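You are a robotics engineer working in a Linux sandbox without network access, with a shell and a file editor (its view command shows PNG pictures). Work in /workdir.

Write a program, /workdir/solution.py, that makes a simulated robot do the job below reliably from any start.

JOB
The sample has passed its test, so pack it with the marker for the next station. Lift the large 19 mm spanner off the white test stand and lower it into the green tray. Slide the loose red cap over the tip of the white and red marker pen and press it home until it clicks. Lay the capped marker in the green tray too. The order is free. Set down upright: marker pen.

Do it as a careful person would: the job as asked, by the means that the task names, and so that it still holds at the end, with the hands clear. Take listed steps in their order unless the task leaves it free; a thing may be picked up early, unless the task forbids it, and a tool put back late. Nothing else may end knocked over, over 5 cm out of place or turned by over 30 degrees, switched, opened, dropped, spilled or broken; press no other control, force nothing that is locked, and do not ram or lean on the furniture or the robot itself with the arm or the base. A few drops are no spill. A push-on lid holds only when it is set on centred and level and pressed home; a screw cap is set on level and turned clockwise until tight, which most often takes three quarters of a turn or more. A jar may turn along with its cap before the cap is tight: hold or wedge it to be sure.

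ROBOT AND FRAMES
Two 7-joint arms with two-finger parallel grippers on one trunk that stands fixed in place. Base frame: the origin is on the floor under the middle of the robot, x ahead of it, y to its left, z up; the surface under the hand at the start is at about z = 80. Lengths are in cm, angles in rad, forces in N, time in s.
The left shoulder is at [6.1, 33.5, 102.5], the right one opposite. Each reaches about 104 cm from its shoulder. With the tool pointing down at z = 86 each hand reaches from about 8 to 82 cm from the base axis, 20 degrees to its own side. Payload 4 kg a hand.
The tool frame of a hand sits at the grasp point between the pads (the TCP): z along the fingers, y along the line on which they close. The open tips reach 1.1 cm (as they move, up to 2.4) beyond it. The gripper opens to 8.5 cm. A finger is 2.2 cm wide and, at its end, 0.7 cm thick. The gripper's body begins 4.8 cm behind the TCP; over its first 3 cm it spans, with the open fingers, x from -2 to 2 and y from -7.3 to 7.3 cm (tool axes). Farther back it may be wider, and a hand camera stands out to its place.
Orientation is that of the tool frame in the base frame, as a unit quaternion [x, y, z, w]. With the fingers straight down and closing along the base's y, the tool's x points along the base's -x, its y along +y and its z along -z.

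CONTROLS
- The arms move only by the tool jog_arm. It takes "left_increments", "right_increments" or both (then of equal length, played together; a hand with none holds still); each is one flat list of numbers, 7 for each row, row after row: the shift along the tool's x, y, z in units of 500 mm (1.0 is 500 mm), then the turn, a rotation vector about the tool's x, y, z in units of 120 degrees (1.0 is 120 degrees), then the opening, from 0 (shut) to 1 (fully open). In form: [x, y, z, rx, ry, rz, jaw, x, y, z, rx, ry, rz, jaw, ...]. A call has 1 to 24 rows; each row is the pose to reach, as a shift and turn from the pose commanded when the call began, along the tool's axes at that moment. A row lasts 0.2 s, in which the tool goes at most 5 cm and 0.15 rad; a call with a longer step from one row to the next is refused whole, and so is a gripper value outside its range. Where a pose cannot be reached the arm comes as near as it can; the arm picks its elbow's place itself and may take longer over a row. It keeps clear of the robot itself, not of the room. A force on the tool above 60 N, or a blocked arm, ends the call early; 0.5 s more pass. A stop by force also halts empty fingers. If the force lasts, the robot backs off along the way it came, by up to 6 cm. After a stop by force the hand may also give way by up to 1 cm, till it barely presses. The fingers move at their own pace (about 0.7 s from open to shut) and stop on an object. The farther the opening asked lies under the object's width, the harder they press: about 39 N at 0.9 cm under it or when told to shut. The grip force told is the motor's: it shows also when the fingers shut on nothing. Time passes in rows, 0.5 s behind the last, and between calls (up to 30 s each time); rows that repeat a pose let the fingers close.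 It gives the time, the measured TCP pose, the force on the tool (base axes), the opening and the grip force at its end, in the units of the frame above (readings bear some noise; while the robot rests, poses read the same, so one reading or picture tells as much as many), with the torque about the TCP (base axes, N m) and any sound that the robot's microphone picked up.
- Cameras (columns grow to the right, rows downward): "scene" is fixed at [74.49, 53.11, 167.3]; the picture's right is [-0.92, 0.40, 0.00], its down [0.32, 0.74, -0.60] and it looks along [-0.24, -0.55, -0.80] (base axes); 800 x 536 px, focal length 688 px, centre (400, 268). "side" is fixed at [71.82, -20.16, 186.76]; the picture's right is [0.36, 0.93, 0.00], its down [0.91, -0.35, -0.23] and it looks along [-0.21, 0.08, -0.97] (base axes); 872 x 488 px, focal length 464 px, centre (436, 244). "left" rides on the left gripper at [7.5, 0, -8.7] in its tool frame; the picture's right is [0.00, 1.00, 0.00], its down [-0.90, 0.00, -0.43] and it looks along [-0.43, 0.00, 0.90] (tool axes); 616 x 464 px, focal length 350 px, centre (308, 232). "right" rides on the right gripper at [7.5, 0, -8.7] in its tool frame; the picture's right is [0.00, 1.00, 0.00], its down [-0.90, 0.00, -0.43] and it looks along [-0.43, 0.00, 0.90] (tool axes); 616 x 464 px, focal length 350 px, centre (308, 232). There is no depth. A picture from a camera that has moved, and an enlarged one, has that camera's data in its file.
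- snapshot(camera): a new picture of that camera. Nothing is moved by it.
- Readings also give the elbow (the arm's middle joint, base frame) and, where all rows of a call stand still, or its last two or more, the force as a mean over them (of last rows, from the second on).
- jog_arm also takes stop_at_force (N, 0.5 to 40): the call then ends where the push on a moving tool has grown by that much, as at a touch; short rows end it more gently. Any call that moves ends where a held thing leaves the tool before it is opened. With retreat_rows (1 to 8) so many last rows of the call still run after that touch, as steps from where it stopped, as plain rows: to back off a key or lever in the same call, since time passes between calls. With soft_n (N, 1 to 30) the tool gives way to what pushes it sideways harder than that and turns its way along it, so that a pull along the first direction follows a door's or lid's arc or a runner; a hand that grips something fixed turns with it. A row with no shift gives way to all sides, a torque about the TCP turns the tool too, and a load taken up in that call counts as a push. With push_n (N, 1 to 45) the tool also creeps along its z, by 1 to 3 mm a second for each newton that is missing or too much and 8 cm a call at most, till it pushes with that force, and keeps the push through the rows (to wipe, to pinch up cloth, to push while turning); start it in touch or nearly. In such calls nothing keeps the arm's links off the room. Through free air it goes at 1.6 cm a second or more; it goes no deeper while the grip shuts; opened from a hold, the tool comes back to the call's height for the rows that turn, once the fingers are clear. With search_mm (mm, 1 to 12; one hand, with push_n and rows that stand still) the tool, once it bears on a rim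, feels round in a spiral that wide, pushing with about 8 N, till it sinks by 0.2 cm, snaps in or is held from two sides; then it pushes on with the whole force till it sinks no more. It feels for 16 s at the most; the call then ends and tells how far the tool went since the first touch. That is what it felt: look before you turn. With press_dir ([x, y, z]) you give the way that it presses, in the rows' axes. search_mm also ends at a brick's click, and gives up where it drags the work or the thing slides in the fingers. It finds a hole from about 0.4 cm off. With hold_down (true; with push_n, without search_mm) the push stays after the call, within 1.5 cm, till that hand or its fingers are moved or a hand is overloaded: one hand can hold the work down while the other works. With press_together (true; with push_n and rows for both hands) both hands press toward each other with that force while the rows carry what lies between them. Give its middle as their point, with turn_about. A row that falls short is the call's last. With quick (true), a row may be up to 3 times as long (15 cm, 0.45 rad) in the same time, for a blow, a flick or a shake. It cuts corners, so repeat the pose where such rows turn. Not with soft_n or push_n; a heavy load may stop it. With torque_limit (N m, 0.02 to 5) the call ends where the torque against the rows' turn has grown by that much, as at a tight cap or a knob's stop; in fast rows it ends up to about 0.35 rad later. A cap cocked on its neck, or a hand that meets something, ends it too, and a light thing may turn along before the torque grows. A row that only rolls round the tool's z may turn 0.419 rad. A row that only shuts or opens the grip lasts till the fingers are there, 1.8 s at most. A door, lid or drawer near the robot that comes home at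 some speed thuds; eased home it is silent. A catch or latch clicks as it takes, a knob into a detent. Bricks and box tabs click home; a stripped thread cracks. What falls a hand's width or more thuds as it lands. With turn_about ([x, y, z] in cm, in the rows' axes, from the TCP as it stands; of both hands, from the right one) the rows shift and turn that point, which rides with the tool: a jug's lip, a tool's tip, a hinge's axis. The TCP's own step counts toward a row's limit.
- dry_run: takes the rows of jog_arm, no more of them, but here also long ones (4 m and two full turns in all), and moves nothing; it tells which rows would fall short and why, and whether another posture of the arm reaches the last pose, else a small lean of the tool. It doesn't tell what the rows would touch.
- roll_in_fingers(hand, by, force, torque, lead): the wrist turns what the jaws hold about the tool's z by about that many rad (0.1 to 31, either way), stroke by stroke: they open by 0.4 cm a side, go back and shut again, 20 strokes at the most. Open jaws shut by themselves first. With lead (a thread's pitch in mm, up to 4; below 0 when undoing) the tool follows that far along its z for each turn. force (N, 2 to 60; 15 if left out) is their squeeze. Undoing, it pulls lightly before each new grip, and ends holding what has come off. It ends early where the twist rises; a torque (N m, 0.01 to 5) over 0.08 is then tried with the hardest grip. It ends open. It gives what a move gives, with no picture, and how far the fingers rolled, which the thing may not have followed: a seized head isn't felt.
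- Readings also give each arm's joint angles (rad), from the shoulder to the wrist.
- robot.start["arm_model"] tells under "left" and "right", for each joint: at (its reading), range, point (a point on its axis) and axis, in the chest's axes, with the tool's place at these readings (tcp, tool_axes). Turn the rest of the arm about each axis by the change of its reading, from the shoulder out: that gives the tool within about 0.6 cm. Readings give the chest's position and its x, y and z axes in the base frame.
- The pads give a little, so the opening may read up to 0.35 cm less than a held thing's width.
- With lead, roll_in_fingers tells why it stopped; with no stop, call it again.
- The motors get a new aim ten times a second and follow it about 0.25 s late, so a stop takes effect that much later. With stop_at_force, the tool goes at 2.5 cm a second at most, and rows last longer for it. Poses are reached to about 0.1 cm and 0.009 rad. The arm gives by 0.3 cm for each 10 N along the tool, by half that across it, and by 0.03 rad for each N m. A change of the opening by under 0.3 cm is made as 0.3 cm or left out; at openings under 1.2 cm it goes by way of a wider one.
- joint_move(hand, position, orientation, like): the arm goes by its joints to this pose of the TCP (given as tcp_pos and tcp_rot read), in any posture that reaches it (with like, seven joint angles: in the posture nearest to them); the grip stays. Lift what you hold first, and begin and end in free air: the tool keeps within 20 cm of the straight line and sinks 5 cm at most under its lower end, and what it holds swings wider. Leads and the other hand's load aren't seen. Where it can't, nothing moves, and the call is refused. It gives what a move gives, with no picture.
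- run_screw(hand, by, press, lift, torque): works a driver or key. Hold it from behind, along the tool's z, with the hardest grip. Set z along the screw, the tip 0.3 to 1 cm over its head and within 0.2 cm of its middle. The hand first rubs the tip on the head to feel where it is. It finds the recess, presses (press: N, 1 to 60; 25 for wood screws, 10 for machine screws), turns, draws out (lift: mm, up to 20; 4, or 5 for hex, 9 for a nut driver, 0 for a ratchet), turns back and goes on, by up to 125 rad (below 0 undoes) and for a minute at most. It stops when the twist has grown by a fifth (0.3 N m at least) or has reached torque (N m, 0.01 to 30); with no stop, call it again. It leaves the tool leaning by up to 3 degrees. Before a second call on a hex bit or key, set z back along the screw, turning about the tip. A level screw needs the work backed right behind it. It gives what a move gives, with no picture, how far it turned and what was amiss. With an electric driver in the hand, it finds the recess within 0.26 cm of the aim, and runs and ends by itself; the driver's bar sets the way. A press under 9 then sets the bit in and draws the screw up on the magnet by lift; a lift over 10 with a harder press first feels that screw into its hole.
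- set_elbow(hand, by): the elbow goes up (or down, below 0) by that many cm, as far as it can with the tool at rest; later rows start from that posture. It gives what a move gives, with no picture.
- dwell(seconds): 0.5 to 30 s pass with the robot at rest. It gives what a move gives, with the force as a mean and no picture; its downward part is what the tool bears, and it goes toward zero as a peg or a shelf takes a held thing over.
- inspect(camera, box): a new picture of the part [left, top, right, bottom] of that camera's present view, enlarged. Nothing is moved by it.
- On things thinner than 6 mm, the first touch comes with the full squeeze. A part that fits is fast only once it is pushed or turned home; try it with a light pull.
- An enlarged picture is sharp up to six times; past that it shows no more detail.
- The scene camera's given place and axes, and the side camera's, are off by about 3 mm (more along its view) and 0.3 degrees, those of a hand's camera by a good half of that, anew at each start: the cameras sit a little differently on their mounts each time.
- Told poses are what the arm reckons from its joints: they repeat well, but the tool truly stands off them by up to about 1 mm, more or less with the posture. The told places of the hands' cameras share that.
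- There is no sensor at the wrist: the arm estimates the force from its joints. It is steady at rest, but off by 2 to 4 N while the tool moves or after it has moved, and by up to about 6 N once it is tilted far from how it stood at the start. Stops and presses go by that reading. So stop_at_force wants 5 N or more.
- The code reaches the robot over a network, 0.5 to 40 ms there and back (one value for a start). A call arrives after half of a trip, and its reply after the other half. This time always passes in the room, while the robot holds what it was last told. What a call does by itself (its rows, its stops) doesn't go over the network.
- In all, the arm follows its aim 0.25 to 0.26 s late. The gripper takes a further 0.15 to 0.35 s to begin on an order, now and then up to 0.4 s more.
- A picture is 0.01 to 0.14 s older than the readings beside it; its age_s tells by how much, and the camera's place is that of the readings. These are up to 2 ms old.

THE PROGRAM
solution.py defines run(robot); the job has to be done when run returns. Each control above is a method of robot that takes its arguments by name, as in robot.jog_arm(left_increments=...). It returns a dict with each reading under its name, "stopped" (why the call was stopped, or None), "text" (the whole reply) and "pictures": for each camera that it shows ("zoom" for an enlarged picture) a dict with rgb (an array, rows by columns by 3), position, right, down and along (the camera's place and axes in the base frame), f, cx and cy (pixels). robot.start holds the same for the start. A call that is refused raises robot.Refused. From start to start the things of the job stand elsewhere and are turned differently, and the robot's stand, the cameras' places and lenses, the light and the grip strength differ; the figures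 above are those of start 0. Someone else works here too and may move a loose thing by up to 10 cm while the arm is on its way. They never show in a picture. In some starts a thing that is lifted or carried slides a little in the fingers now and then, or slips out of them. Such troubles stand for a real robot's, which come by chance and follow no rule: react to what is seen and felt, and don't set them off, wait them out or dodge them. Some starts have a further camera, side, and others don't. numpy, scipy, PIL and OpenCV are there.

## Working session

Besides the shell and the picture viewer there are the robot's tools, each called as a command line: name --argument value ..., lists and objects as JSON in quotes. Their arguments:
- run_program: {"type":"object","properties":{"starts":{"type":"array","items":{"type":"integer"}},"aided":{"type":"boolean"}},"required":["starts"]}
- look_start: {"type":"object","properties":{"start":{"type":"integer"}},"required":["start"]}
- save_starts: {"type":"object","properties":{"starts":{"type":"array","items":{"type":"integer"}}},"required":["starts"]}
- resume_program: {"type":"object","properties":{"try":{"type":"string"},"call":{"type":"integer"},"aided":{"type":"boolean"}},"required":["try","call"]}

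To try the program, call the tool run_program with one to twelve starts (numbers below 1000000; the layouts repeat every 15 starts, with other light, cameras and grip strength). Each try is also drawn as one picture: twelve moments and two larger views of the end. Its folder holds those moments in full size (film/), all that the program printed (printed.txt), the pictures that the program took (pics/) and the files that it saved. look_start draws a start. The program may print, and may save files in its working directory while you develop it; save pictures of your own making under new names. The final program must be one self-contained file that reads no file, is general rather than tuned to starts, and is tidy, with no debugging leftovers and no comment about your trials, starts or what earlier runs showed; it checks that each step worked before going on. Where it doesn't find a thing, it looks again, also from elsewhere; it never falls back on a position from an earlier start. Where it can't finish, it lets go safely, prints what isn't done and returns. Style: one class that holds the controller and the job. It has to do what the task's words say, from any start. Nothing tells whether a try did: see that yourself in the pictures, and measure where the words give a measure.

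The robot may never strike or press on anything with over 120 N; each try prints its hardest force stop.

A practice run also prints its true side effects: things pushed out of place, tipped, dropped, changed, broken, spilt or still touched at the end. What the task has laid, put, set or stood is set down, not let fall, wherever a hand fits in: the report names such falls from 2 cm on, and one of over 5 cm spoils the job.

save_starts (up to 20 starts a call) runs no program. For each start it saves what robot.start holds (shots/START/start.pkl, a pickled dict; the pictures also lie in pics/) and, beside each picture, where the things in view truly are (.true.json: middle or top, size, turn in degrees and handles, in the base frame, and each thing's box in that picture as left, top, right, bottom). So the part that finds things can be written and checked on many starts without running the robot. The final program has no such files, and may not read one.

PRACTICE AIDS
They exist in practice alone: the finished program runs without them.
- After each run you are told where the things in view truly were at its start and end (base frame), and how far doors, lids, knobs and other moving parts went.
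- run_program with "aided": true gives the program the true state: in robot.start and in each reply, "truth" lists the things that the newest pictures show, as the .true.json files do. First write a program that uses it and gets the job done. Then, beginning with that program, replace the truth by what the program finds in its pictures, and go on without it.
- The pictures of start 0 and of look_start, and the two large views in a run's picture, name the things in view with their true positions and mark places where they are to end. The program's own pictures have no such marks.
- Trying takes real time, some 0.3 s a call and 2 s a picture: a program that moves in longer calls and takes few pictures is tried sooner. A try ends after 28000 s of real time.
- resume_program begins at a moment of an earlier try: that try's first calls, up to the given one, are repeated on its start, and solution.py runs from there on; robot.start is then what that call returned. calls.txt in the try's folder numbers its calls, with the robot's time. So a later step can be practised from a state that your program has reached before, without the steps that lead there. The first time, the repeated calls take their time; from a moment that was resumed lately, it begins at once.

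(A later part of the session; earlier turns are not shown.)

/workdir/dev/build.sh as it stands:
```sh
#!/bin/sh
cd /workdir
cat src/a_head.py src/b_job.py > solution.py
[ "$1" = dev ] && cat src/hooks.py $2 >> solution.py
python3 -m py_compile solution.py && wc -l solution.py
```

```bash
cd /workdir; sed -n 420,760p src/b_job.py
```

```text
    def refined(self, name, guess, pictures):
        """The resting pose near a guess that fits the pictures best, and how well it does."""
        if name == "tray":
            found = fit(name, guess, pictures, (2.5, 2.5, 0, 0, 0, 8), 2.0)
            return found, match(name, found[None], pictures, 0.5)[0]
        points = carried(guess, thing_balls(name)[:, :3])
        low = points[points[:, 2].argmin()]
        height = self.ground(low[None] if abs(guess[2, 0]) > 0.01 else points).max() + LYING[name]
        guess = raised(guess, height - low[2])
        frame = pose((*low[:2], height) if propped(guess) else guess[:3, 3],
                     np.arctan2(-guess[0, 1], guess[1, 1]) * Z)
        spread = (0.4, 0.4, 0, 0, 4 * propped(guess), 0 if stands(guess) else 8 if name == "cap" else 3)
        found = fit(name, guess, pictures, spread, frame=frame, covered=self.covered)
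        score = match(name, found[None], pictures, 0.15, covered=self.covered)[0]
        if propped(guess):
            rise = np.sign(guess[2, 0]) * found[2, 0] * np.ptp(thing_balls(name)[:, 0])
            score *= 0.85 * (rise > 1.2 and self.can_rest(name, found[None])[0])
        return found, score

    def candidates(self, name, pictures, area):
        """The few most likely poses, each unlike the others, of the thing in the area.

        As heights are unknown, a small thing must be wholly in view, and mostly in two pictures.
        """
        poses = np.array(guesses(name, pictures, area)).reshape(-1, 4, 4)
        if name != "tray":
            views = sum(in_view(picture, carried(poses, thing_balls(name)[:, :3])) for picture in pictures)
            poses = poses[(views > 0).all(axis=1) & ((views > 1).mean(axis=1) > 0.4)]
            poses = poses[~propped(poses) if self.field is None else self.can_rest(name, poses)]
        slack = 2.0 if name == "tray" else 0.35
        scores = [match(name, poses[i:i + 2000], pictures, slack, covered=self.covered)
                  for i in range(0, len(poses), 2000)]
        poses = poses[np.argsort(-np.concatenate([[], *scores]))]
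        chosen = []
        for rest in (poses[~propped(poses)], poses[propped(poses)]):
            for _ in range(4):
                if len(rest):
                    chosen.append(rest[0])
                    distance, angle = gap_between(rest[0], rest)
                    rest = rest[(distance > 1.2) | (angle > 12)]
        return chosen

    def search(self, name, pictures, area=AREA):
        """Note where the pictures show the thing at rest: where it was, or else in the area.

        Returns whether they do.
        """
        def likelihood(found):
            unseen = self.covered(carried(found[0], OUTLINES[name][0])).mean()
            return found[1] * (1.3 - unseen) / (8 + self.misgiving(found[0]))

        best, score, known = None, 0, self.rests.pop(name, None)
        if known is not None:
            self.lost[name] = known[:3, 3]
            if pictures:
                best, score = self.refined(name, known, pictures)
        if len(pictures) > (name != "tray") and score < 1.4 * SEEN[name]:
            fits = [self.refined(name, guess, pictures) for guess in self.candidates(name, pictures, area)]
            other, other_score = max(fits, key=likelihood, default=(None, 0))
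            if score < max(SEEN[name], 0.75 * other_score):
                best, score = other, other_score
        if score >= SEEN[name]:
            self.rests[name] = best
        return name in self.rests

    def look_for(self, name, pictures=None):
        """Search round the place where the thing was last. Returns whether it is there."""
        point = self.rests[name][:3, 3] if name in self.rests else self.lost[name]
        area = point[:2] + np.array([[-25], [25]])
        return self.search(name, pictures or self.look(point, 20), area)

    def find(self, name):
        """Make sure that the thing's place is known, looking from elsewhere if need be."""
        if name in self.rests:
            return
        if name in self.lost:
            point = self.lost[name] = np.append(self.lost[name][:2], BENCH + 2)
            for hand in sorted(SIDE, key=lambda hand: -SIDE[hand] * point[1]):
                if not self.held[hand]:
                    if name != "tray":
                        self.make_way(OTHER[hand], point)
                    pictures = []
                    while len(pictures) < 3 and self.watch(hand, point, (38, 46, 56), unlike=pictures):
                        pictures.append(self.snapshot(hand))
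                    if self.look_for(name, pictures):
                        return
        for posts in (POSTS[:1], POSTS[1:]):
            if self.search(name, self.sweep(posts)):
                return
        self.missing.append(name)
        raise RuntimeError(f"the {name} wasn't found")

    def find_mouth(self, hand):
        """Look along the lying cap to tell its open end from its closed one."""
        cap = self.rests["cap"]
        heading = np.degrees(np.arctan2(cap[1, 0], cap[0, 0]))
        sides = heading + np.add.outer((0, 180), (0, -15, 15, -30, 30)).ravel()
        if not self.watch(hand, cap[:3, 3], (22, 28, 36, 46), (45, 55), sides):
            raise RuntimeError("the cap's ends can't be seen")
        pictures = self.look(cap[:3, 3], 6, [hand])
        if not self.look_for("cap", pictures):
            raise RuntimeError("the cap isn't where it was")
        cap = self.rests["cap"]
        if not stands(cap):
            if (pictures[0]["position"] - cap[:3, 3]) @ cap[:3, 0] > 0:
                cap = cap @ turned(Z, 180)
            self.rests["cap"] = cap if hollowness(cap, pictures[0]) > 0.25 else cap @ turned(Z, 180)

    def slid(self, hand, pictures, up_to=np.inf):
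        """The pose that the held thing has slid to between the pads, or None if it isn't seen."""
        name, guess, across = self.held[hand], self.held_pose(hand), self.tool(hand)[:3, 1]
        pads = guess @ pose(carried(inv(self.grip[hand]), PINCH[None])[0, 0] * X)
        pads[:3, 1:3] = np.column_stack([across, np.cross(pads[:3, 0], across)])
        fits = np.array([fit(name, pads @ turned(Y, pivot) @ inv(pads) @ guess, pictures,
                             (size, 0.1, 0.6 * size, 0, 8 * size, 0.4), size / 2, pads, up_to=up_to)
                         for size, pivot in ((0.25, 0), (0.7, 0), (0.45, 12), (0.45, -12), (1.4, 0))])
        between = norm(carried(inv(fits) @ self.tool(hand), PINCH[None])[:, 0, 1:], axis=1) < 1.5
        likely = between * (1 - (gap_between(guess, fits)[1] / 50) ** 2)
        scores = likely * match(name, fits, pictures, 0.1, up_to)
        return fits[np.argmax(scores > 0.9 * scores.max())] if scores.max() > 0.7 * SEEN[name] else None

    def note_grip(self, hand, thing):
        """Note the held thing's pose, brought into the plane midway between the pads."""
        grip = inv(self.tool(hand)) @ thing
        grip[:3, :3] = pose(turn=swing(grip[:3, 0], unit(grip[:3, 0] * (1, 0, 1))))[:3, :3] @ grip[:3, :3]
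        grip[1, 3] = 0
        if self.held[hand] in ROUND:
            grip[:3, 1] = -np.copysign(Y, grip[0, 0])
            grip[:3, 2] = np.cross(grip[:3, 0], grip[:3, 1])
        self.grip[hand] = grip

    def look_in_hand(self, hand, pictures=None):
        """Measure the held thing's pose anew. Returns whether it is seen."""
        thing = self.slid(hand, pictures or [self.snapshot(hand)])
        if thing is not None:
            self.note_grip(hand, thing)
        return thing is not None

    def survey(self):
        """Find the things of the job and map what else stands on the bench."""
        pictures = [self.first_pictures[hand] for hand in SIDE] + self.sweep(POSTS[:1])
        for name in ("tray", "cap", "marker", "spanner"):
            if not self.search(name, pictures):
                self.attempt(self.find, name)
        spanner = self.rests.get("spanner")
        if spanner is not None and spanner[2, 3] > PLATE_TOP:
            self.pad = np.append(spanner[:2, 3] + BALANCE * spanner[:2, 0], PAD_TOP)
        self.map_bench(pictures + [self.snapshot(name) for name in self.first_pictures if name not in SIDE])

    def map_bench(self, pictures):
        """Carve away all the space through which the bare bench or the tray is seen."""
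        cells = level_grid(1.0, BENCH)[:, :, 0]
        small = np.vstack(self.loose_balls("spanner") or [(55, 0, BENCH)])[:, :2]
        off = cdist(cells.reshape(-1, 3)[:, :2], small).min(axis=1).reshape(cells.shape[:2])
        seeds = off < 4
        for _ in range(2):
            masks = [bare_pixels(picture, cells[seeds]) for picture in pictures]
            self.bare = seen_through(pictures, masks, cells) | (off < 2.5)
            self.front = cells[np.argmax(self.bare.sum(axis=1) > 15), 0, 0]
            by_tray = (abs(self.tray_depth(cells) + 7) < 4) & (abs(cells[..., 0] - self.front - 10) < 7)
            seeds = ndimage.binary_erosion(self.bare) | by_tray
        if "tray" in self.rests:
            masks = [mask | tray_pixels(picture, self.rests["tray"]) for picture, mask in zip(pictures, masks)]
        voxels = level_grid(1.0, BENCH + np.arange(CLUTTER) + 0.5)
        filled = np.cumprod(~seen_through(pictures, masks, voxels), axis=2).astype(bool)
        filled[~filled[:, :, 2] | (off < 2.5) | (cells[..., 0] < self.front + 2)] = False
        filled[self.tray_depth(cells) > -2] = False
        if self.pad is not None:
            by_spanner = (abs(carried(inv(self.rests["spanner"]), cells)[..., :2]) < (17, 8)).all(axis=-1)
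            filled[by_spanner, int(PLATE_TOP - BENCH - 1):] = False
        self.bare = ndimage.binary_closing(self.bare, iterations=2) & ~filled[:, :, 0]
        self.bare |= (self.tray_depth(cells) > -2) & (cells[..., 0] >= self.front)
        filled = np.pad(filled, ((0, 0), (0, 0), (0, 15)))
        outside, inside = ndimage.distance_transform_edt(~filled), ndimage.distance_transform_edt(filled)
        self.field = outside - inside + filled - 0.5

    def open_bench(self):
        """A map of how far each place on the bench is from its edge and from anything on it."""
        cells = level_grid(1.0, BENCH)[:, :, 0]
        free = self.bare & (self.tray_depth(cells) < -1)
        for balls in self.loose_balls():
            free &= (cdist(cells.reshape(-1, 3)[:, :2], balls[:, :2]).min(axis=1) > 1.5).reshape(free.shape)
        return cells, ndimage.distance_transform_edt(free)

    # ---- Picking up and setting down ----

    def grasps(self, name):
        """Tool poses from which the resting thing can be gripped, and what speaks against each."""
        thing = self.rests[name]
        down = turned(X, 180)
        if stands(thing):
            heading, lean = np.array(list(product(range(0, 360, 15), range(-45, 46, 5)))).T
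            tools = thing @ pose((ROUND[name][-1][1] - 1.3, 0, 0)) @ turned(Y, 90) @ turned(Z, heading)
            return backed(tools @ turned(Y, lean) @ down, 1.1), ((lean - 15) / 16) ** 2
        stations, best_station, best_lean, heading_costs = LYING_GRASPS[name]
        station, flipped, lean, roll = np.array(list(product(
            stations, (0, 1), range(-45, 46, 5), range(-32, 33, 8)))).T
        tools = (thing @ pose(np.outer(station, X)) @ turned(X, roll) @ turned(Y, lean)
                 @ turned(Z, 180 * flipped) @ down)
        # The tips go as far past the thing's axis as the ground below allows.
        deeper = 0.7 * propped(thing)
        headroom = np.minimum(tools[:, 2, 3] - self.ground(tools[:, :3, 3]), 1.7 + deeper) - 0.1
        tilt = abs(tools[:, 2, :3])
        past = np.minimum((headroom - 1.1 * tilt[:, 0] - 1.6 * tilt[:, 1]) / tilt[:, 2], 1.2 + deeper)
        bite = past + 0.55 * np.tan(np.radians(abs(lean)))
        costs = (((station - best_station) / 3) ** 2 + ((lean - best_lean) / 22) ** 2 + (roll / 16) ** 2
                 + (np.maximum(0.6 - bite, 0) / 0.3) ** 2 + np.take(heading_costs, flipped.astype(int)))
        return tools @ pose(np.outer(past - finger_tip(1.7), Z)), costs

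    def close_in(self, hand, name, grasp, looks):
        """Come down to just over the thing, with up to two looks. Returns the grasp, or None if it moved."""
        for look, standoff in enumerate((STANDOFF, 4.5)):
            if look:
                self.opening[hand] = 4.0
                self.move(hand, backed(grasp, standoff))
            if look < looks:
                before = self.rests[name]
                if not self.search(name, self.look(before[:3, 3], 20, [hand])):
                    return None
                distance, angle = gap_between(before, self.rests[name])
                if distance > 1.2 or angle > 8:
                    return None
                grasp = self.rests[name] @ inv(before) @ grasp
        return grasp

    def pick(self, hand, name, limit=25):
        """Lift a thing. Returns False if this hand has no good way to grip it."""
        if self.held[hand] and not self.put(hand):
            raise RuntimeError(f"the {hand} hand isn't free")
        if self.now[hand + "_joint angles"][5] < 0:     # a wrist that is bent backward has little play
            self.untwist(hand)
        for looks in (2, 2, 2, 1, 1, 0):
            self.find(name)
            self.make_way(OTHER[hand], self.rests[name][:3, 3])
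            if name == "cap" and hand == "left" and not stands(self.rests[name]):
                self.find_mouth(hand)
            tools, costs = self.grasps(name)
            self.opening[hand] = 6.5
            index = self.approach(hand, tools, backed(tools, STANDOFF), costs, limit, opening=3.0, target=name)
            if index is None:
                return False
            grasp = self.close_in(hand, name, tools[index], looks)
            if grasp is not None:
                break
            self.move(hand, backed(tools[index], STANDOFF))
        thing = self.rests.pop(name)
        self.lost[name] = thing[:3, 3]
        self.set_down.discard(name)
        self.failed += [thing, grasp]
        crowding = self.crowding(hand, grasp[None], 4.0, name, low=True)[0]
        self.opening[hand] = max(4.0 - 2 * crowding, 2.6)
        self.move(hand, backed(grasp, 4.5))
        rest = self.feel(hand, grasp)
        if rest > 0.7:
            raise RuntimeError(f"the fingers met something on their way to the {name}")
        self.move(hand, backed(grasp, rest + 0.15 * (rest > 0)))
        self.seize(hand, name, thing)
        del self.failed[-2:]
        self.lift(hand)
        return True

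    def seize(self, hand, name, thing):
        """Shut the fingers on the thing at this pose."""
        opening = self.opening[hand]
        self.set_opening(hand, 0.0)
        if not 1.0 < self.now[hand + "_width"] < 2.3:
            self.set_opening(hand, opening)
            raise RuntimeError(f"the {hand} hand didn't get hold of the {name}")
        self.held[hand] = name
        self.note_grip(hand, thing)

    def lift(self, hand):
        """Raise the gripped thing, after drawing it out from under whatever may overhang it."""
        way, heading = np.array(list(product(range(9), range(0, 360, 15)))).T
        tools = pose(way[:, None] * turned(Z, heading)[:, :3, 0] + 0.3 * Z) @ self.tool(hand)
        load = self.load(hand, tools)
        room = self.room(load).min(axis=1)
        if room[0] < 0.8 and load[0, :, 2].max() < BENCH + 2:
            costs = way / 4 + 2 * np.maximum(2 - room, 0) ** 2 + self.crowding(hand, tools, low=True) ** 2
            self.feel(hand, tools[costs.argmin()])
        level, rise = load[0, :, 2].min(), 2.5
        for _ in range(3):
            self.move(hand, raised(self.tool(hand), rise), 0.6)
            if self.held[hand] != "spanner" or level < PLATE_TOP or not self.look_in_hand(hand):
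                break
            # An end that has sagged must come free of the test stand as well.
            rise = min(level + 2.2 - self.load(hand, self.tool(hand))[:, 2].min(), 3)
            if rise < 1:
                break

    def let_go(self, hand, way=6):
        self.held[hand] = None
        self.set_opening(hand, 4.0)
        self.move(hand, backed(self.tool(hand), way))

    def bench_spots(self, hand):
        """Poses for the held thing on the open bench within reach of both hands, with costs."""
        name = self.held[hand]
        cells, free = self.open_bench()
        places = cells[::2, ::2][free[::2, ::2] > 2.5]
        along_fingers = -self.grip[hand][2, 0]
        if name in ("cap", "pen") and along_fingers > (0.8 if name == "cap" else 0.3):
            rest = pose((0, 0, -ROUND[name][0][0])) @ turned(Y, -90)
        else:
            rest = pose((0, 0, LYING[name]))
        spots = (pose(places)[:, None] @ turned(Z, np.arange(0, 360, 15)) @ rest).reshape(-1, 4, 4)
        under = carried(spots, thing_balls(name)[:, :3])[..., :2] - AREA[0]
        room = ndimage.map_coordinates(free, np.moveaxis(under, -1, 0), order=1).min(axis=1)
        far = [np.maximum(norm((spots[:, :3, 3] - shoulder)[:, :2], axis=1) - 63, 0) / 4
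               for shoulder in self.shoulder.values()]
        return spots, np.maximum(6 - room, 0) ** 2 / 8 + BARRED * (room < 1) + np.square(far).sum(axis=0)

    def near(self, name, points, distance):
        """By how much each set of points comes nearer than that to a thing, seen from above."""
        if name not in self.rests:
            return 0
        balls = moved(self.rests[name], thing_balls(name))
        gaps = norm(points[..., None, :2] - balls[:, :2], axis=-1) - balls[:, 3]
        return np.maximum(distance - gaps.min(axis=(-2, -1)), 0)

    def tray_spots(self, hand):
        """Poses in the tray, with costs: the pen upright in a corner, the spanner across it."""
        floor = raised(self.rests["tray"], TRAY_FLOOR)
        if self.held[hand] == "pen":
            corners = np.array(list(product((-1, 1), (-1, 1), [0]))) * (TRAY - 3.8)
            spots = floor @ pose(corners)[:, None] @ turned(Z, np.arange(0, 360, 15)) @ turned(Y, -90)
            spots = raised(spots.reshape(-1, 4, 4), -ROUND["pen"][0][0])
            overhang = np.maximum(self.front + 2 - spots[:, 0, 3], 0)
            aside = (spots[:, 1, 3] - floor[1, 3]) / 30
            return spots, 1 - aside + 2 * overhang + self.near("spanner", spots[:, None, :3, 3], 4) ** 2
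        spots = floor @ turned(Z, np.arange(0, 360, 2)) @ pose((-0.2, 0, LYING["spanner"]))
        points = carried(spots, OUTLINES["spanner"][0])
        room = self.tray_depth(points).min(axis=1)
        return spots, 6 * (room.max() - room) + BARRED * (room < 0.8) + self.near("pen", points, 5) ** 2

    def put(self, hand, in_tray=False, limit=25):
        """Set the held thing down. Returns False if this hand can't reach a good place for it."""
        name, mate = self.held[hand], OTHER[hand]
        hover = TRAY[2] + 2.5 if in_tray else 3.5
        for looks in range(4):
            if in_tray:
```

```bash
cd /workdir; sed -n 760,1050p src/b_job.py
```

```text
            if in_tray:
                self.find("tray")
            before = self.tool(hand)
            spots, costs = self.tray_spots(hand) if in_tray else self.bench_spots(hand)
            tools = spots @ inv(self.grip[hand])
            if name == "spanner":       # turning it takes much room
                costs += (gap_between(before, tools)[1] / 55) ** 2
            index = self.approach(hand, tools, raised(tools, hover), costs + 1 + tools[:, 2, 2], limit + looks)
            if index is None:
                return False
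            if looks and gap_between(before, self.tool(hand))[0] < 2.5:
                break
            if in_tray and not self.held[mate]:
                self.watch(mate, self.rests["tray"][:3, 3] + 4 * Z)
            pictures = self.look(self.held_pose(hand)[:3, 3], 26 if in_tray else 17)
            if name != "cap":
                self.look_in_hand(hand, pictures)
            tray = self.rests.get("tray")
            if in_tray and self.look_for("tray", pictures):
                # Half hidden by the arm, it shows whether it has moved rather than exactly where it is.
                distance, angle = gap_between(tray, self.rests.pop("tray"))
                if distance < 2 and angle < 5:
                    self.rests["tray"] = tray
        # Fingers that reach past the thing touch down before it does.
        balls = moved(tools[index], self.balls(hand))
        goal = raised(tools[index], BENCH + in_tray * TRAY_FLOOR - (balls[:, 2] - balls[:, 3]).min())
        if self.feel(hand, raised(goal, 1.5)) > 0.3 or self.feel(hand, raised(goal, -2), 0.15) > 3.2:
            self.failed.append(tools[index])
            self.move(hand, raised(goal, hover))
            if in_tray:
                self.rests.pop("tray", None)
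            raise RuntimeError(f"the {name} met something on its way down")
        if not stands(spots[index]):
            self.move(hand, raised(self.tool(hand), 0.2))
        self.rests[name] = spots[index]
        self.set_down.add(name)
        self.let_go(hand, STANDOFF if in_tray else 6)
        if in_tray:
            self.look_for(name)
        return True

    def lower(self, hand):
        """Set the held thing down on whatever is below it."""
        self.feel(hand, raised(self.tool(hand), BENCH - self.tool(hand)[2, 3]))
        self.lost[self.held[hand]] = self.held_pose(hand)[:3, 3]
        self.let_go(hand)

    def fetch(self, hand, name):
        """Get a thing into a hand; the other hand brings it nearer if need be."""
        mate = OTHER[hand]
        if self.held[hand] == name or self.held[mate] != name and self.pick(hand, name):
            return
        brought = (self.held[mate] == name or self.pick(mate, name)) and self.put(mate)
        if not (brought and self.pick(hand, name)):
            raise RuntimeError(f"the {name} is out of reach")

    # ---- Working with both hands ----

    def workplaces(self):
        """A few places on the open bench between the arms, the best first, each with its worth."""
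        cells, free = self.open_bench()
        worth = np.minimum(free, 11) - 0.15 * norm(cells[..., :2] - (55, 0), axis=-1)
        for _ in range(4):
            best = np.unravel_index(worth.argmax(), worth.shape)
            yield cells[best], worth[best]
            worth[norm(cells - cells[best], axis=-1) < 5] = -BARRED

    def turn_spanner_over(self):
        """Pass the spanner from the left hand to the right one, which grips it from its other face."""
        self.fetch("left", "spanner")
        self.park("right")
        place, _ = next(self.workplaces())
        height, heading, dip, roll = np.array(list(product(
            (13, 16, 19, 22), range(-30, 31, 15), range(0, 31, 10), range(0, 360, 15)))).T
        tools = pose(place + np.outer(height, Z)) @ turned(Z, heading) @ turned(X, 90 + dip) @ turned(Z, roll)
        station, lean, flipped = np.array(list(product((-4.5, 4.5), range(-40, 41, 10), (0, 180)))).T
        grasps = pose(np.outer(station, X)) @ turned(Y, lean) @ turned(Z, flipped) @ pose(-1.2 * Z)
        grasps = pose(inv(self.grip["left"])[0, 3] * X) @ grasps
        taking = tools[:, None] @ self.grip["left"] @ grasps
        costs = (2 * self.strain("right", taking) + 4 * (1 + taking[..., 2, 2]) + (lean / 30) ** 2).min(axis=1)
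        if self.approach("left", tools, tools, costs + height / 6 - dip / 15) is None:
            raise RuntimeError("there is no room for turning the spanner over")
        self.look_in_hand("left", self.look(self.held_pose("left")[:3, 3], 17))
        spanner = self.held_pose("left")
        grasps = spanner @ grasps
        self.opening["right"] = 5.0
        index = self.approach("right", grasps, backed(grasps, STANDOFF), (lean / 30) ** 2, alone=True)
        if index is None or self.feel("right", grasps[index]) > 0.7:
            raise RuntimeError("the right hand doesn't get at the spanner")
        self.seize("right", "spanner", spanner @ turned(X, 180))
        self.let_go("left", STANDOFF)
        self.park("left")

    def meeting(self):
        """A pose for the marker low over the open bench, and the cap's roll about it."""
        rolls = turned(X, np.arange(0, 360, 15))
        marker_tool, cap_tool = inv(self.grip["right"]), pose((CAP_HOME, 0, 0)) @ inv(self.grip["left"])
        # Cameras at right angles see the joint best, and the hands must not meet.
        right = moved(marker_tool, hand_balls(4.0))
        lefts = [moved(tool, hand_balls(1.8)) for tool in rolls @ cap_tool]
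        gaps = np.array([(cdist(right[:, :3], left[:, :3]) - right[:, 3:] - left[:, 3]).min() for left in lefts])
        pairs = 6 * rolls[:, 1, 1] ** 2 + 3 * np.maximum(2 - gaps, 0) ** 2
        steps = np.arange(len(rolls))
        stroke = pose(np.outer((0, 3.5, 7), X))[:, None]
        options = []
        for (place, worth), height, heading, rise in product(
                self.workplaces(), (7, 9, 12), range(60, 121, 15), (20, 35, 45, 55)):
            markers = pose(place + height * Z) @ turned(Z, heading) @ turned(Y, -rise) @ pose(-3 * X) @ rolls
            costs = {}
            for hand, tools in (("right", markers[None] @ marker_tool), ("left", markers @ stroke @ cap_tool)):
                crossed = np.maximum(18 - SIDE[hand] * (backed(tools, HAND)[..., 1, 3] - place[1]), 0) / 8
                costs[hand] = (self.strain(hand, tools) + 2 * (1 + tools[..., 2, 2]) ** 2 + crossed ** 2
                               + 30 * self.crowding(hand, tools, alone=True) ** 2 + self.misgiving(tools)
                               + self.crowding(hand, raised(tools, -2), alone=True) ** 2).max(axis=0)
            total = costs["right"][:, None] + costs["left"][(steps[:, None] + steps) % len(rolls)] + pairs
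            roll, apart = np.unravel_index(total.argmin(), total.shape)
            options.append((total.min() + height / 6 - worth / 3, markers[roll], rolls[apart]))
        return min(options, key=lambda option: option[0])[1:]

    def cap_goal(self, roll, along):
        """The left tool's pose that puts the cap on the marker's axis, so far along it."""
        return self.held_pose("right") @ roll @ pose((along, 0, 0)) @ inv(self.grip["left"])

    def cap_on_marker(self):
        """The cap's pose in the marker's frame."""
        return inv(self.held_pose("right")) @ self.held_pose("left")

    def sight_joint(self):
        """Let each hand's camera measure, against its own part, how the other part sits in its pads."""
        span = {"left": CAP_FRONT, "right": np.inf}
        for hand in ("right", "left"):
            mate, pictures = OTHER[hand], [self.snapshot(hand)]
            own, other = self.held_pose(hand), self.held_pose(mate)
            found = fit(self.held[hand], own, pictures, (0.4, 0.2, 0, 0, 0, 0), 0.25, up_to=span[hand])
            along, aside, _ = (inv(own) @ found)[:3, 3]
            seen = self.slid(mate, pictures, span[mate])
            if seen is None:
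                return False
            seen = pose(-aside * own[:3, 1]) @ seen
            if hand == "right":
                self.note_grip(hand, own @ pose(along * X))
            else:
                seen = seen @ pose((inv(seen) @ other)[0, 3] * X)
            self.note_grip(mate, seen)
        return True

    def align(self, roll):
        """Bring the cap's mouth just before the nib, on the marker's axis. Returns whether it is there."""
        for gap in (2.2, 1.3, 1.3, 1.3, 1.3, 1.3):
            self.move("left", self.cap_goal(roll, CAP_AT_NIB + gap))
            if self.sight_joint():
                cap = self.cap_on_marker()
                offset = norm((cap[:3, 3] + ROUND["cap"][0][0] * cap[:3, 0])[1:])
                if gap < 2 and offset < 0.15 and norm(cap[1:3, 0]) < np.radians(3):
                    self.move("left", self.cap_goal(roll, CAP_AT_NIB + 0.5))
                    return True
        return False

    def cap_marker(self):
        marker, roll = self.meeting()
        self.make_way("left", marker[:3, 3] - 8 * Y)
        self.failed.append(marker @ inv(self.grip["right"]))
        self.go("right", self.failed[-1])
        self.look_in_hand("right")
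        self.go("left", self.cap_goal(roll, CAP_AT_NIB + 4))
        self.clicked = False
        for tries in range(4):
            if not self.align(roll) and tries < 2:
                continue
            self.feel("left", self.cap_goal(roll, CAP_HOME - 0.3), 0.25)
            push = dict(push_n=18 + 4 * tries, press_dir=(-self.grip["left"][:3, 0]).tolist())
            short = self.cap_on_marker()[0, 3] - CAP_HOME
            if short < 1:
                self.jog("left", [self.tool("left")] * 10, **push)
            elif tries and short < 2.5:
                self.jog("left", [self.tool("left")] * 10, search_mm=3, **push)
            if self.clicked:
                break
            self.move("left", self.cap_goal(roll, CAP_AT_NIB + 3))
            self.look_in_hand("right")
        else:
            self.put("left")
            raise RuntimeError("the cap doesn't click home")
        self.capped = True
        self.held["left"] = "pen"
        self.grip["left"] = self.grip["left"] @ pose((-CAP_HOME, 0, 0))
        self.let_go("right")
        self.look_in_hand("left")
        self.park("right")

    # ---- The job ----

    def packed(self, name):
        if name not in self.set_down or name not in self.rests:
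            return False
        thing = self.rests[name]
        points = carried(thing, thing_balls(name)[:, :3])
        settled = stands(thing) if name == "pen" else points[:, 2].max() < BENCH + 2.5
        return settled and self.tray_depth(points).min() > -0.3

    def pack_pen(self):
        if not self.capped:
            self.fetch("left", "cap")
            self.fetch("right", "marker")
            self.fetch("left", "cap")
            if all(self.held.values()):
                self.cap_marker()
        if self.capped:
            self.fetch("left", "pen")
            if not (self.put("left", True) or self.put("left")):
                raise RuntimeError("there is no place for the marker")

    def pack_spanner(self):
        if "spanner" not in self.held.values():
            self.find("spanner")
            on_stand = self.rests["spanner"][2, 3] > PLATE_TOP
            if not (self.pick("left", "spanner", 5 if on_stand else 25) or self.pick("right", "spanner")
                    or self.pick("left", "spanner")):
                raise RuntimeError("the spanner is out of reach")
        hand = "left" if self.held["left"] == "spanner" else "right"
        if not (self.put(hand, True, 25 if hand == "left" else 6) or self.put(hand)):
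            raise RuntimeError("there is no place for the spanner")

    def check_tray(self):
        """See where the tray, the pen and the spanner are now, and which face of the spanner is up."""
        self.find("tray")
        self.park("right")
        middle = self.rests["tray"][:3, 3] + 4 * Z
        if not self.held["left"]:
            self.watch("left", middle, (42, 52))
        pictures = self.look(middle, 22)
        for name in ("tray", "pen", "spanner"):
            if name in self.rests and not self.look_for(name, pictures):
                self.find(name)
        if pictures and self.packed("spanner"):
            up, down = match("jaw", self.rests["spanner"] @ turned(X, (0, 180)), pictures)
            self.face_down = down > up + 0.08

    def attempt(self, step, *arguments):
        """Do a step; if it fails, tell why and draw the empty hands back."""
        try:
            step(*arguments)
        except (RuntimeError, self.robot.Refused) as trouble:
            print(f"Setback: {trouble}.")
            if step != self.draw_back:
                self.attempt(self.draw_back)

    def draw_back(self):
        for hand in SIDE:
            if not self.held[hand] and self.tool(hand)[2, 3] < BENCH + 8:
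                self.move(hand, backed(self.tool(hand), 6))

    def empty_hands(self):
        for hand in SIDE:
            for step in (self.put, self.put, self.put, self.lower):
                if self.held[hand]:
                    self.attempt(step, hand)

    def work(self):
        self.survey()
        for _ in range(4):
            if self.face_down:
                self.face_down = False
                self.attempt(self.turn_spanner_over)
            for step, name, *parts in ((self.pack_pen, "pen", "cap", "marker"), (self.pack_spanner, "spanner")):
                for _ in range(6):
                    if not self.packed(name) and max(map(self.missing.count, (name, *parts, "tray"))) < 2:
                        self.attempt(step)
                self.empty_hands()
            self.attempt(self.check_tray)
            if self.packed("pen") and self.packed("spanner") and not self.face_down:
                break
        for hand in SIDE:
            self.attempt(self.park, hand)
        undone = [text for text, done in (("the cap is not on the marker", self.capped),
                                          ("the marker does not stand in the tray", self.packed("pen")),
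                                          ("the spanner does not lie in the tray", self.packed("spanner")),
                                          ("the spanner is upside down", not self.face_down))
                  if not done]
        print("Not done: " + "; ".join(undone) + "." if undone else "Done.")


def run(robot):
    Packer(robot).work()
```

```bash
cd /workdir; ls; ls dev | head -80; ls shots | head -30; cat shots/0/pics/*scene*.true.json 2>/dev/null | head -80; ls *.md notes* 2>/dev/null
```

```text
__pycache__
dev
pics
runs
shots
solution.py
src
src_v1
src_v2
src_v3
src_v4
start0
arm.py
base.py
base2.py
build.sh
calls.py
ed.py
final_a.py
final_b.py
final_b_copy.py
four.py
inhand.pkl
inject.sh
m.png
m2.png
m_scene0.png
m_scene1.png
m_scene2.png
maps.py
mark.py
mont.py
per.py
pics.py
pl.py
slips.py
sp_test.py
stub.py
t1.py
t10.py
t11.py
t12.py
t13.py
t14.py
t2.py
t3.py
t4.py
t5.py
t6.py
t7.py
t8.py
t9.out
t9.py
t9sum.sh
tab.py
tri.py
0
1
10
11
117
119
12
13
14
2
3
4
5
6
7
8
9
{"time_s": 0.0, "things": [{"name": "spanner", "centre": [78.2, -27.9, 85.6], "size": [25.8, 4.1, 1.1], "yaw": -82.0, "tilt": 0, "foot_top_z": [85.0, 86.1], "box": [140, 151, 214, 261]}, {"name": "pass tray", "top": [56.3, 21.8, 80.4], "size": [26.4, 19.4], "yaw": 8.0}, {"name": "marker pen", "centre": [61.9, -6.9, 80.9], "size": [1.8, 1.8, 11.8], "yaw": -90.0, "tilt": 90, "foot_top_z": [79.8, 81.9], "box": [283, 268, 358, 300]}, {"name": "bottle cap", "centre": [65.2, -33.0, 88.8], "size": [2.4, 2.4, 1.8], "yaw": -123.0, "tilt": 0, "foot_top_z": [87.9, 89.7], "box": [235, 137, 251, 154]}, {"name": "bottle cap", "centre": [64.7, -38.0, 88.8], "size": [2.4, 2.4, 1.8], "yaw": -98.0, "tilt": 0, "foot_top_z": [87.9, 89.7], "box": [230, 116, 246, 134]}, {"name": "marker cap", "centre": [55.9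, -17.0, 82.2], "size": [1.8, 2.0, 4.4], "yaw": -90.0, "tilt": 0, "foot_top_z": [80.0, 84.4], "box": [326, 210, 340, 235]}, {"name": "nickel electrolyte bottle", "centre": [65.2, -33.0, 84.7], "size": [4.4, 4.4, 9.4], "yaw": -123.0, "tilt": 0, "foot_top_z": [80.0, 89.4], "box": [233, 141, 265, 191]}, {"name": "chrome electrolyte bottle", "centre": [64.7, -38.0, 84.7], "size": [4.4, 4.4, 9.4], "yaw": -98.0, "tilt": 0, "foot_top_z": [80.0, 89.4], "box": [228, 119, 259, 161]}, {"name": "pass tray", "centre": [56.3, 21.8, 83.0], "size": [27.0, 20.0, 6.0], "yaw": 8.0, "tilt": 0, "foot_top_z": [80.0, 86.0], "box": [305, 317, 564, 536]}, {"name": "water beaker", "centre": [64.0, -43.4, 83.1], "size": [5.4, 5.4, 6.2], "yaw": -138.0, "tilt": 0, "foot_top_z": [80.0, 86.2], "box": [219, 104, 256, 143]}, {"name": "test cell", "centre": [81.3, -30.4, 97.1], "handles": [[82.8, -30.4, 107.4]], "moves": "slides", "axis": [0.0, 0.0, 1.0], "now": -0.2, "shut_open": [-0.2, 0.4], "box": [90, 85, 161, 163]}, {"name": "balance knob", "centre": [72.4, -8.3, 86.5], "handles": [[71.9, -8.3, 86.5]], "moves": "turns", "axis": [0.99, -0.03, -0.13], "pivot": [72.8, -8.3, 86.4], "now": 0.0, "shut_open": [-120.0, 120.0], "box": [237, 274, 253, 288]}, {"name": "stop key", "centre": [73.7, 5.0, 87.9], "handles": [[73.5, 5.0, 87.9]], "moves": "slides", "axis": [0.99, -0.03, -0.13], "now": -0.0, "shut_open": [0.0, 0.2]}, {"name": "waste beaker", "centre": [63.5, -49.6, 83.1], "size": [5.4, 5.4, 6.2], "yaw": -140.0, "tilt": 0, "foot_top_z": [80.0, 86.2], "box": [213, 83, 249, 128]}, {"name": "rubber pad", "centre": [77.5, -28.8, 84.5], "size": [6.1, 6.1, 1.4], "yaw": -90.0, "tilt": 0, "foot_top_z": [83.8, 85.2], "box": [160, 186, 201, 220]}, {"name": "list key", "centre": [73.5, 1.3, 87.9], "handles": [[73.4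, 1.3, 87.9]], "moves": "slides", "axis": [0.99, -0.03, -0.13], "now": -0.0, "shut_open": [0.0, 0.2]}]}NOTES.md
```

View /workdir/start0/pics/000_scene.png

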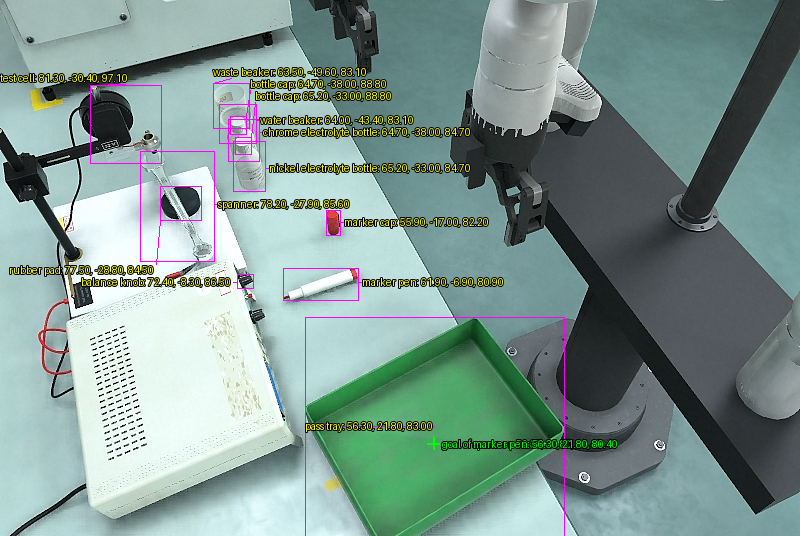

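```bash
cd /workdir; dev/build.sh; awk 'length>115' solution.py | wc -l; python3 -m pyflakes solution.py 2>&1 | head; rm -rf src_v5; cp -r src src_v5; cp solution.py dev/final_c.py; grep -n "truth\|open(\|pickle\|print" solution.py
```

```text
1447 solution.py
0
python3.13: No module named pyflakes
1407:            print(f"Setback: {trouble}.")
1443:        print("Not done: " + "; ".join(undone) + "." if undone else "Done.")
```

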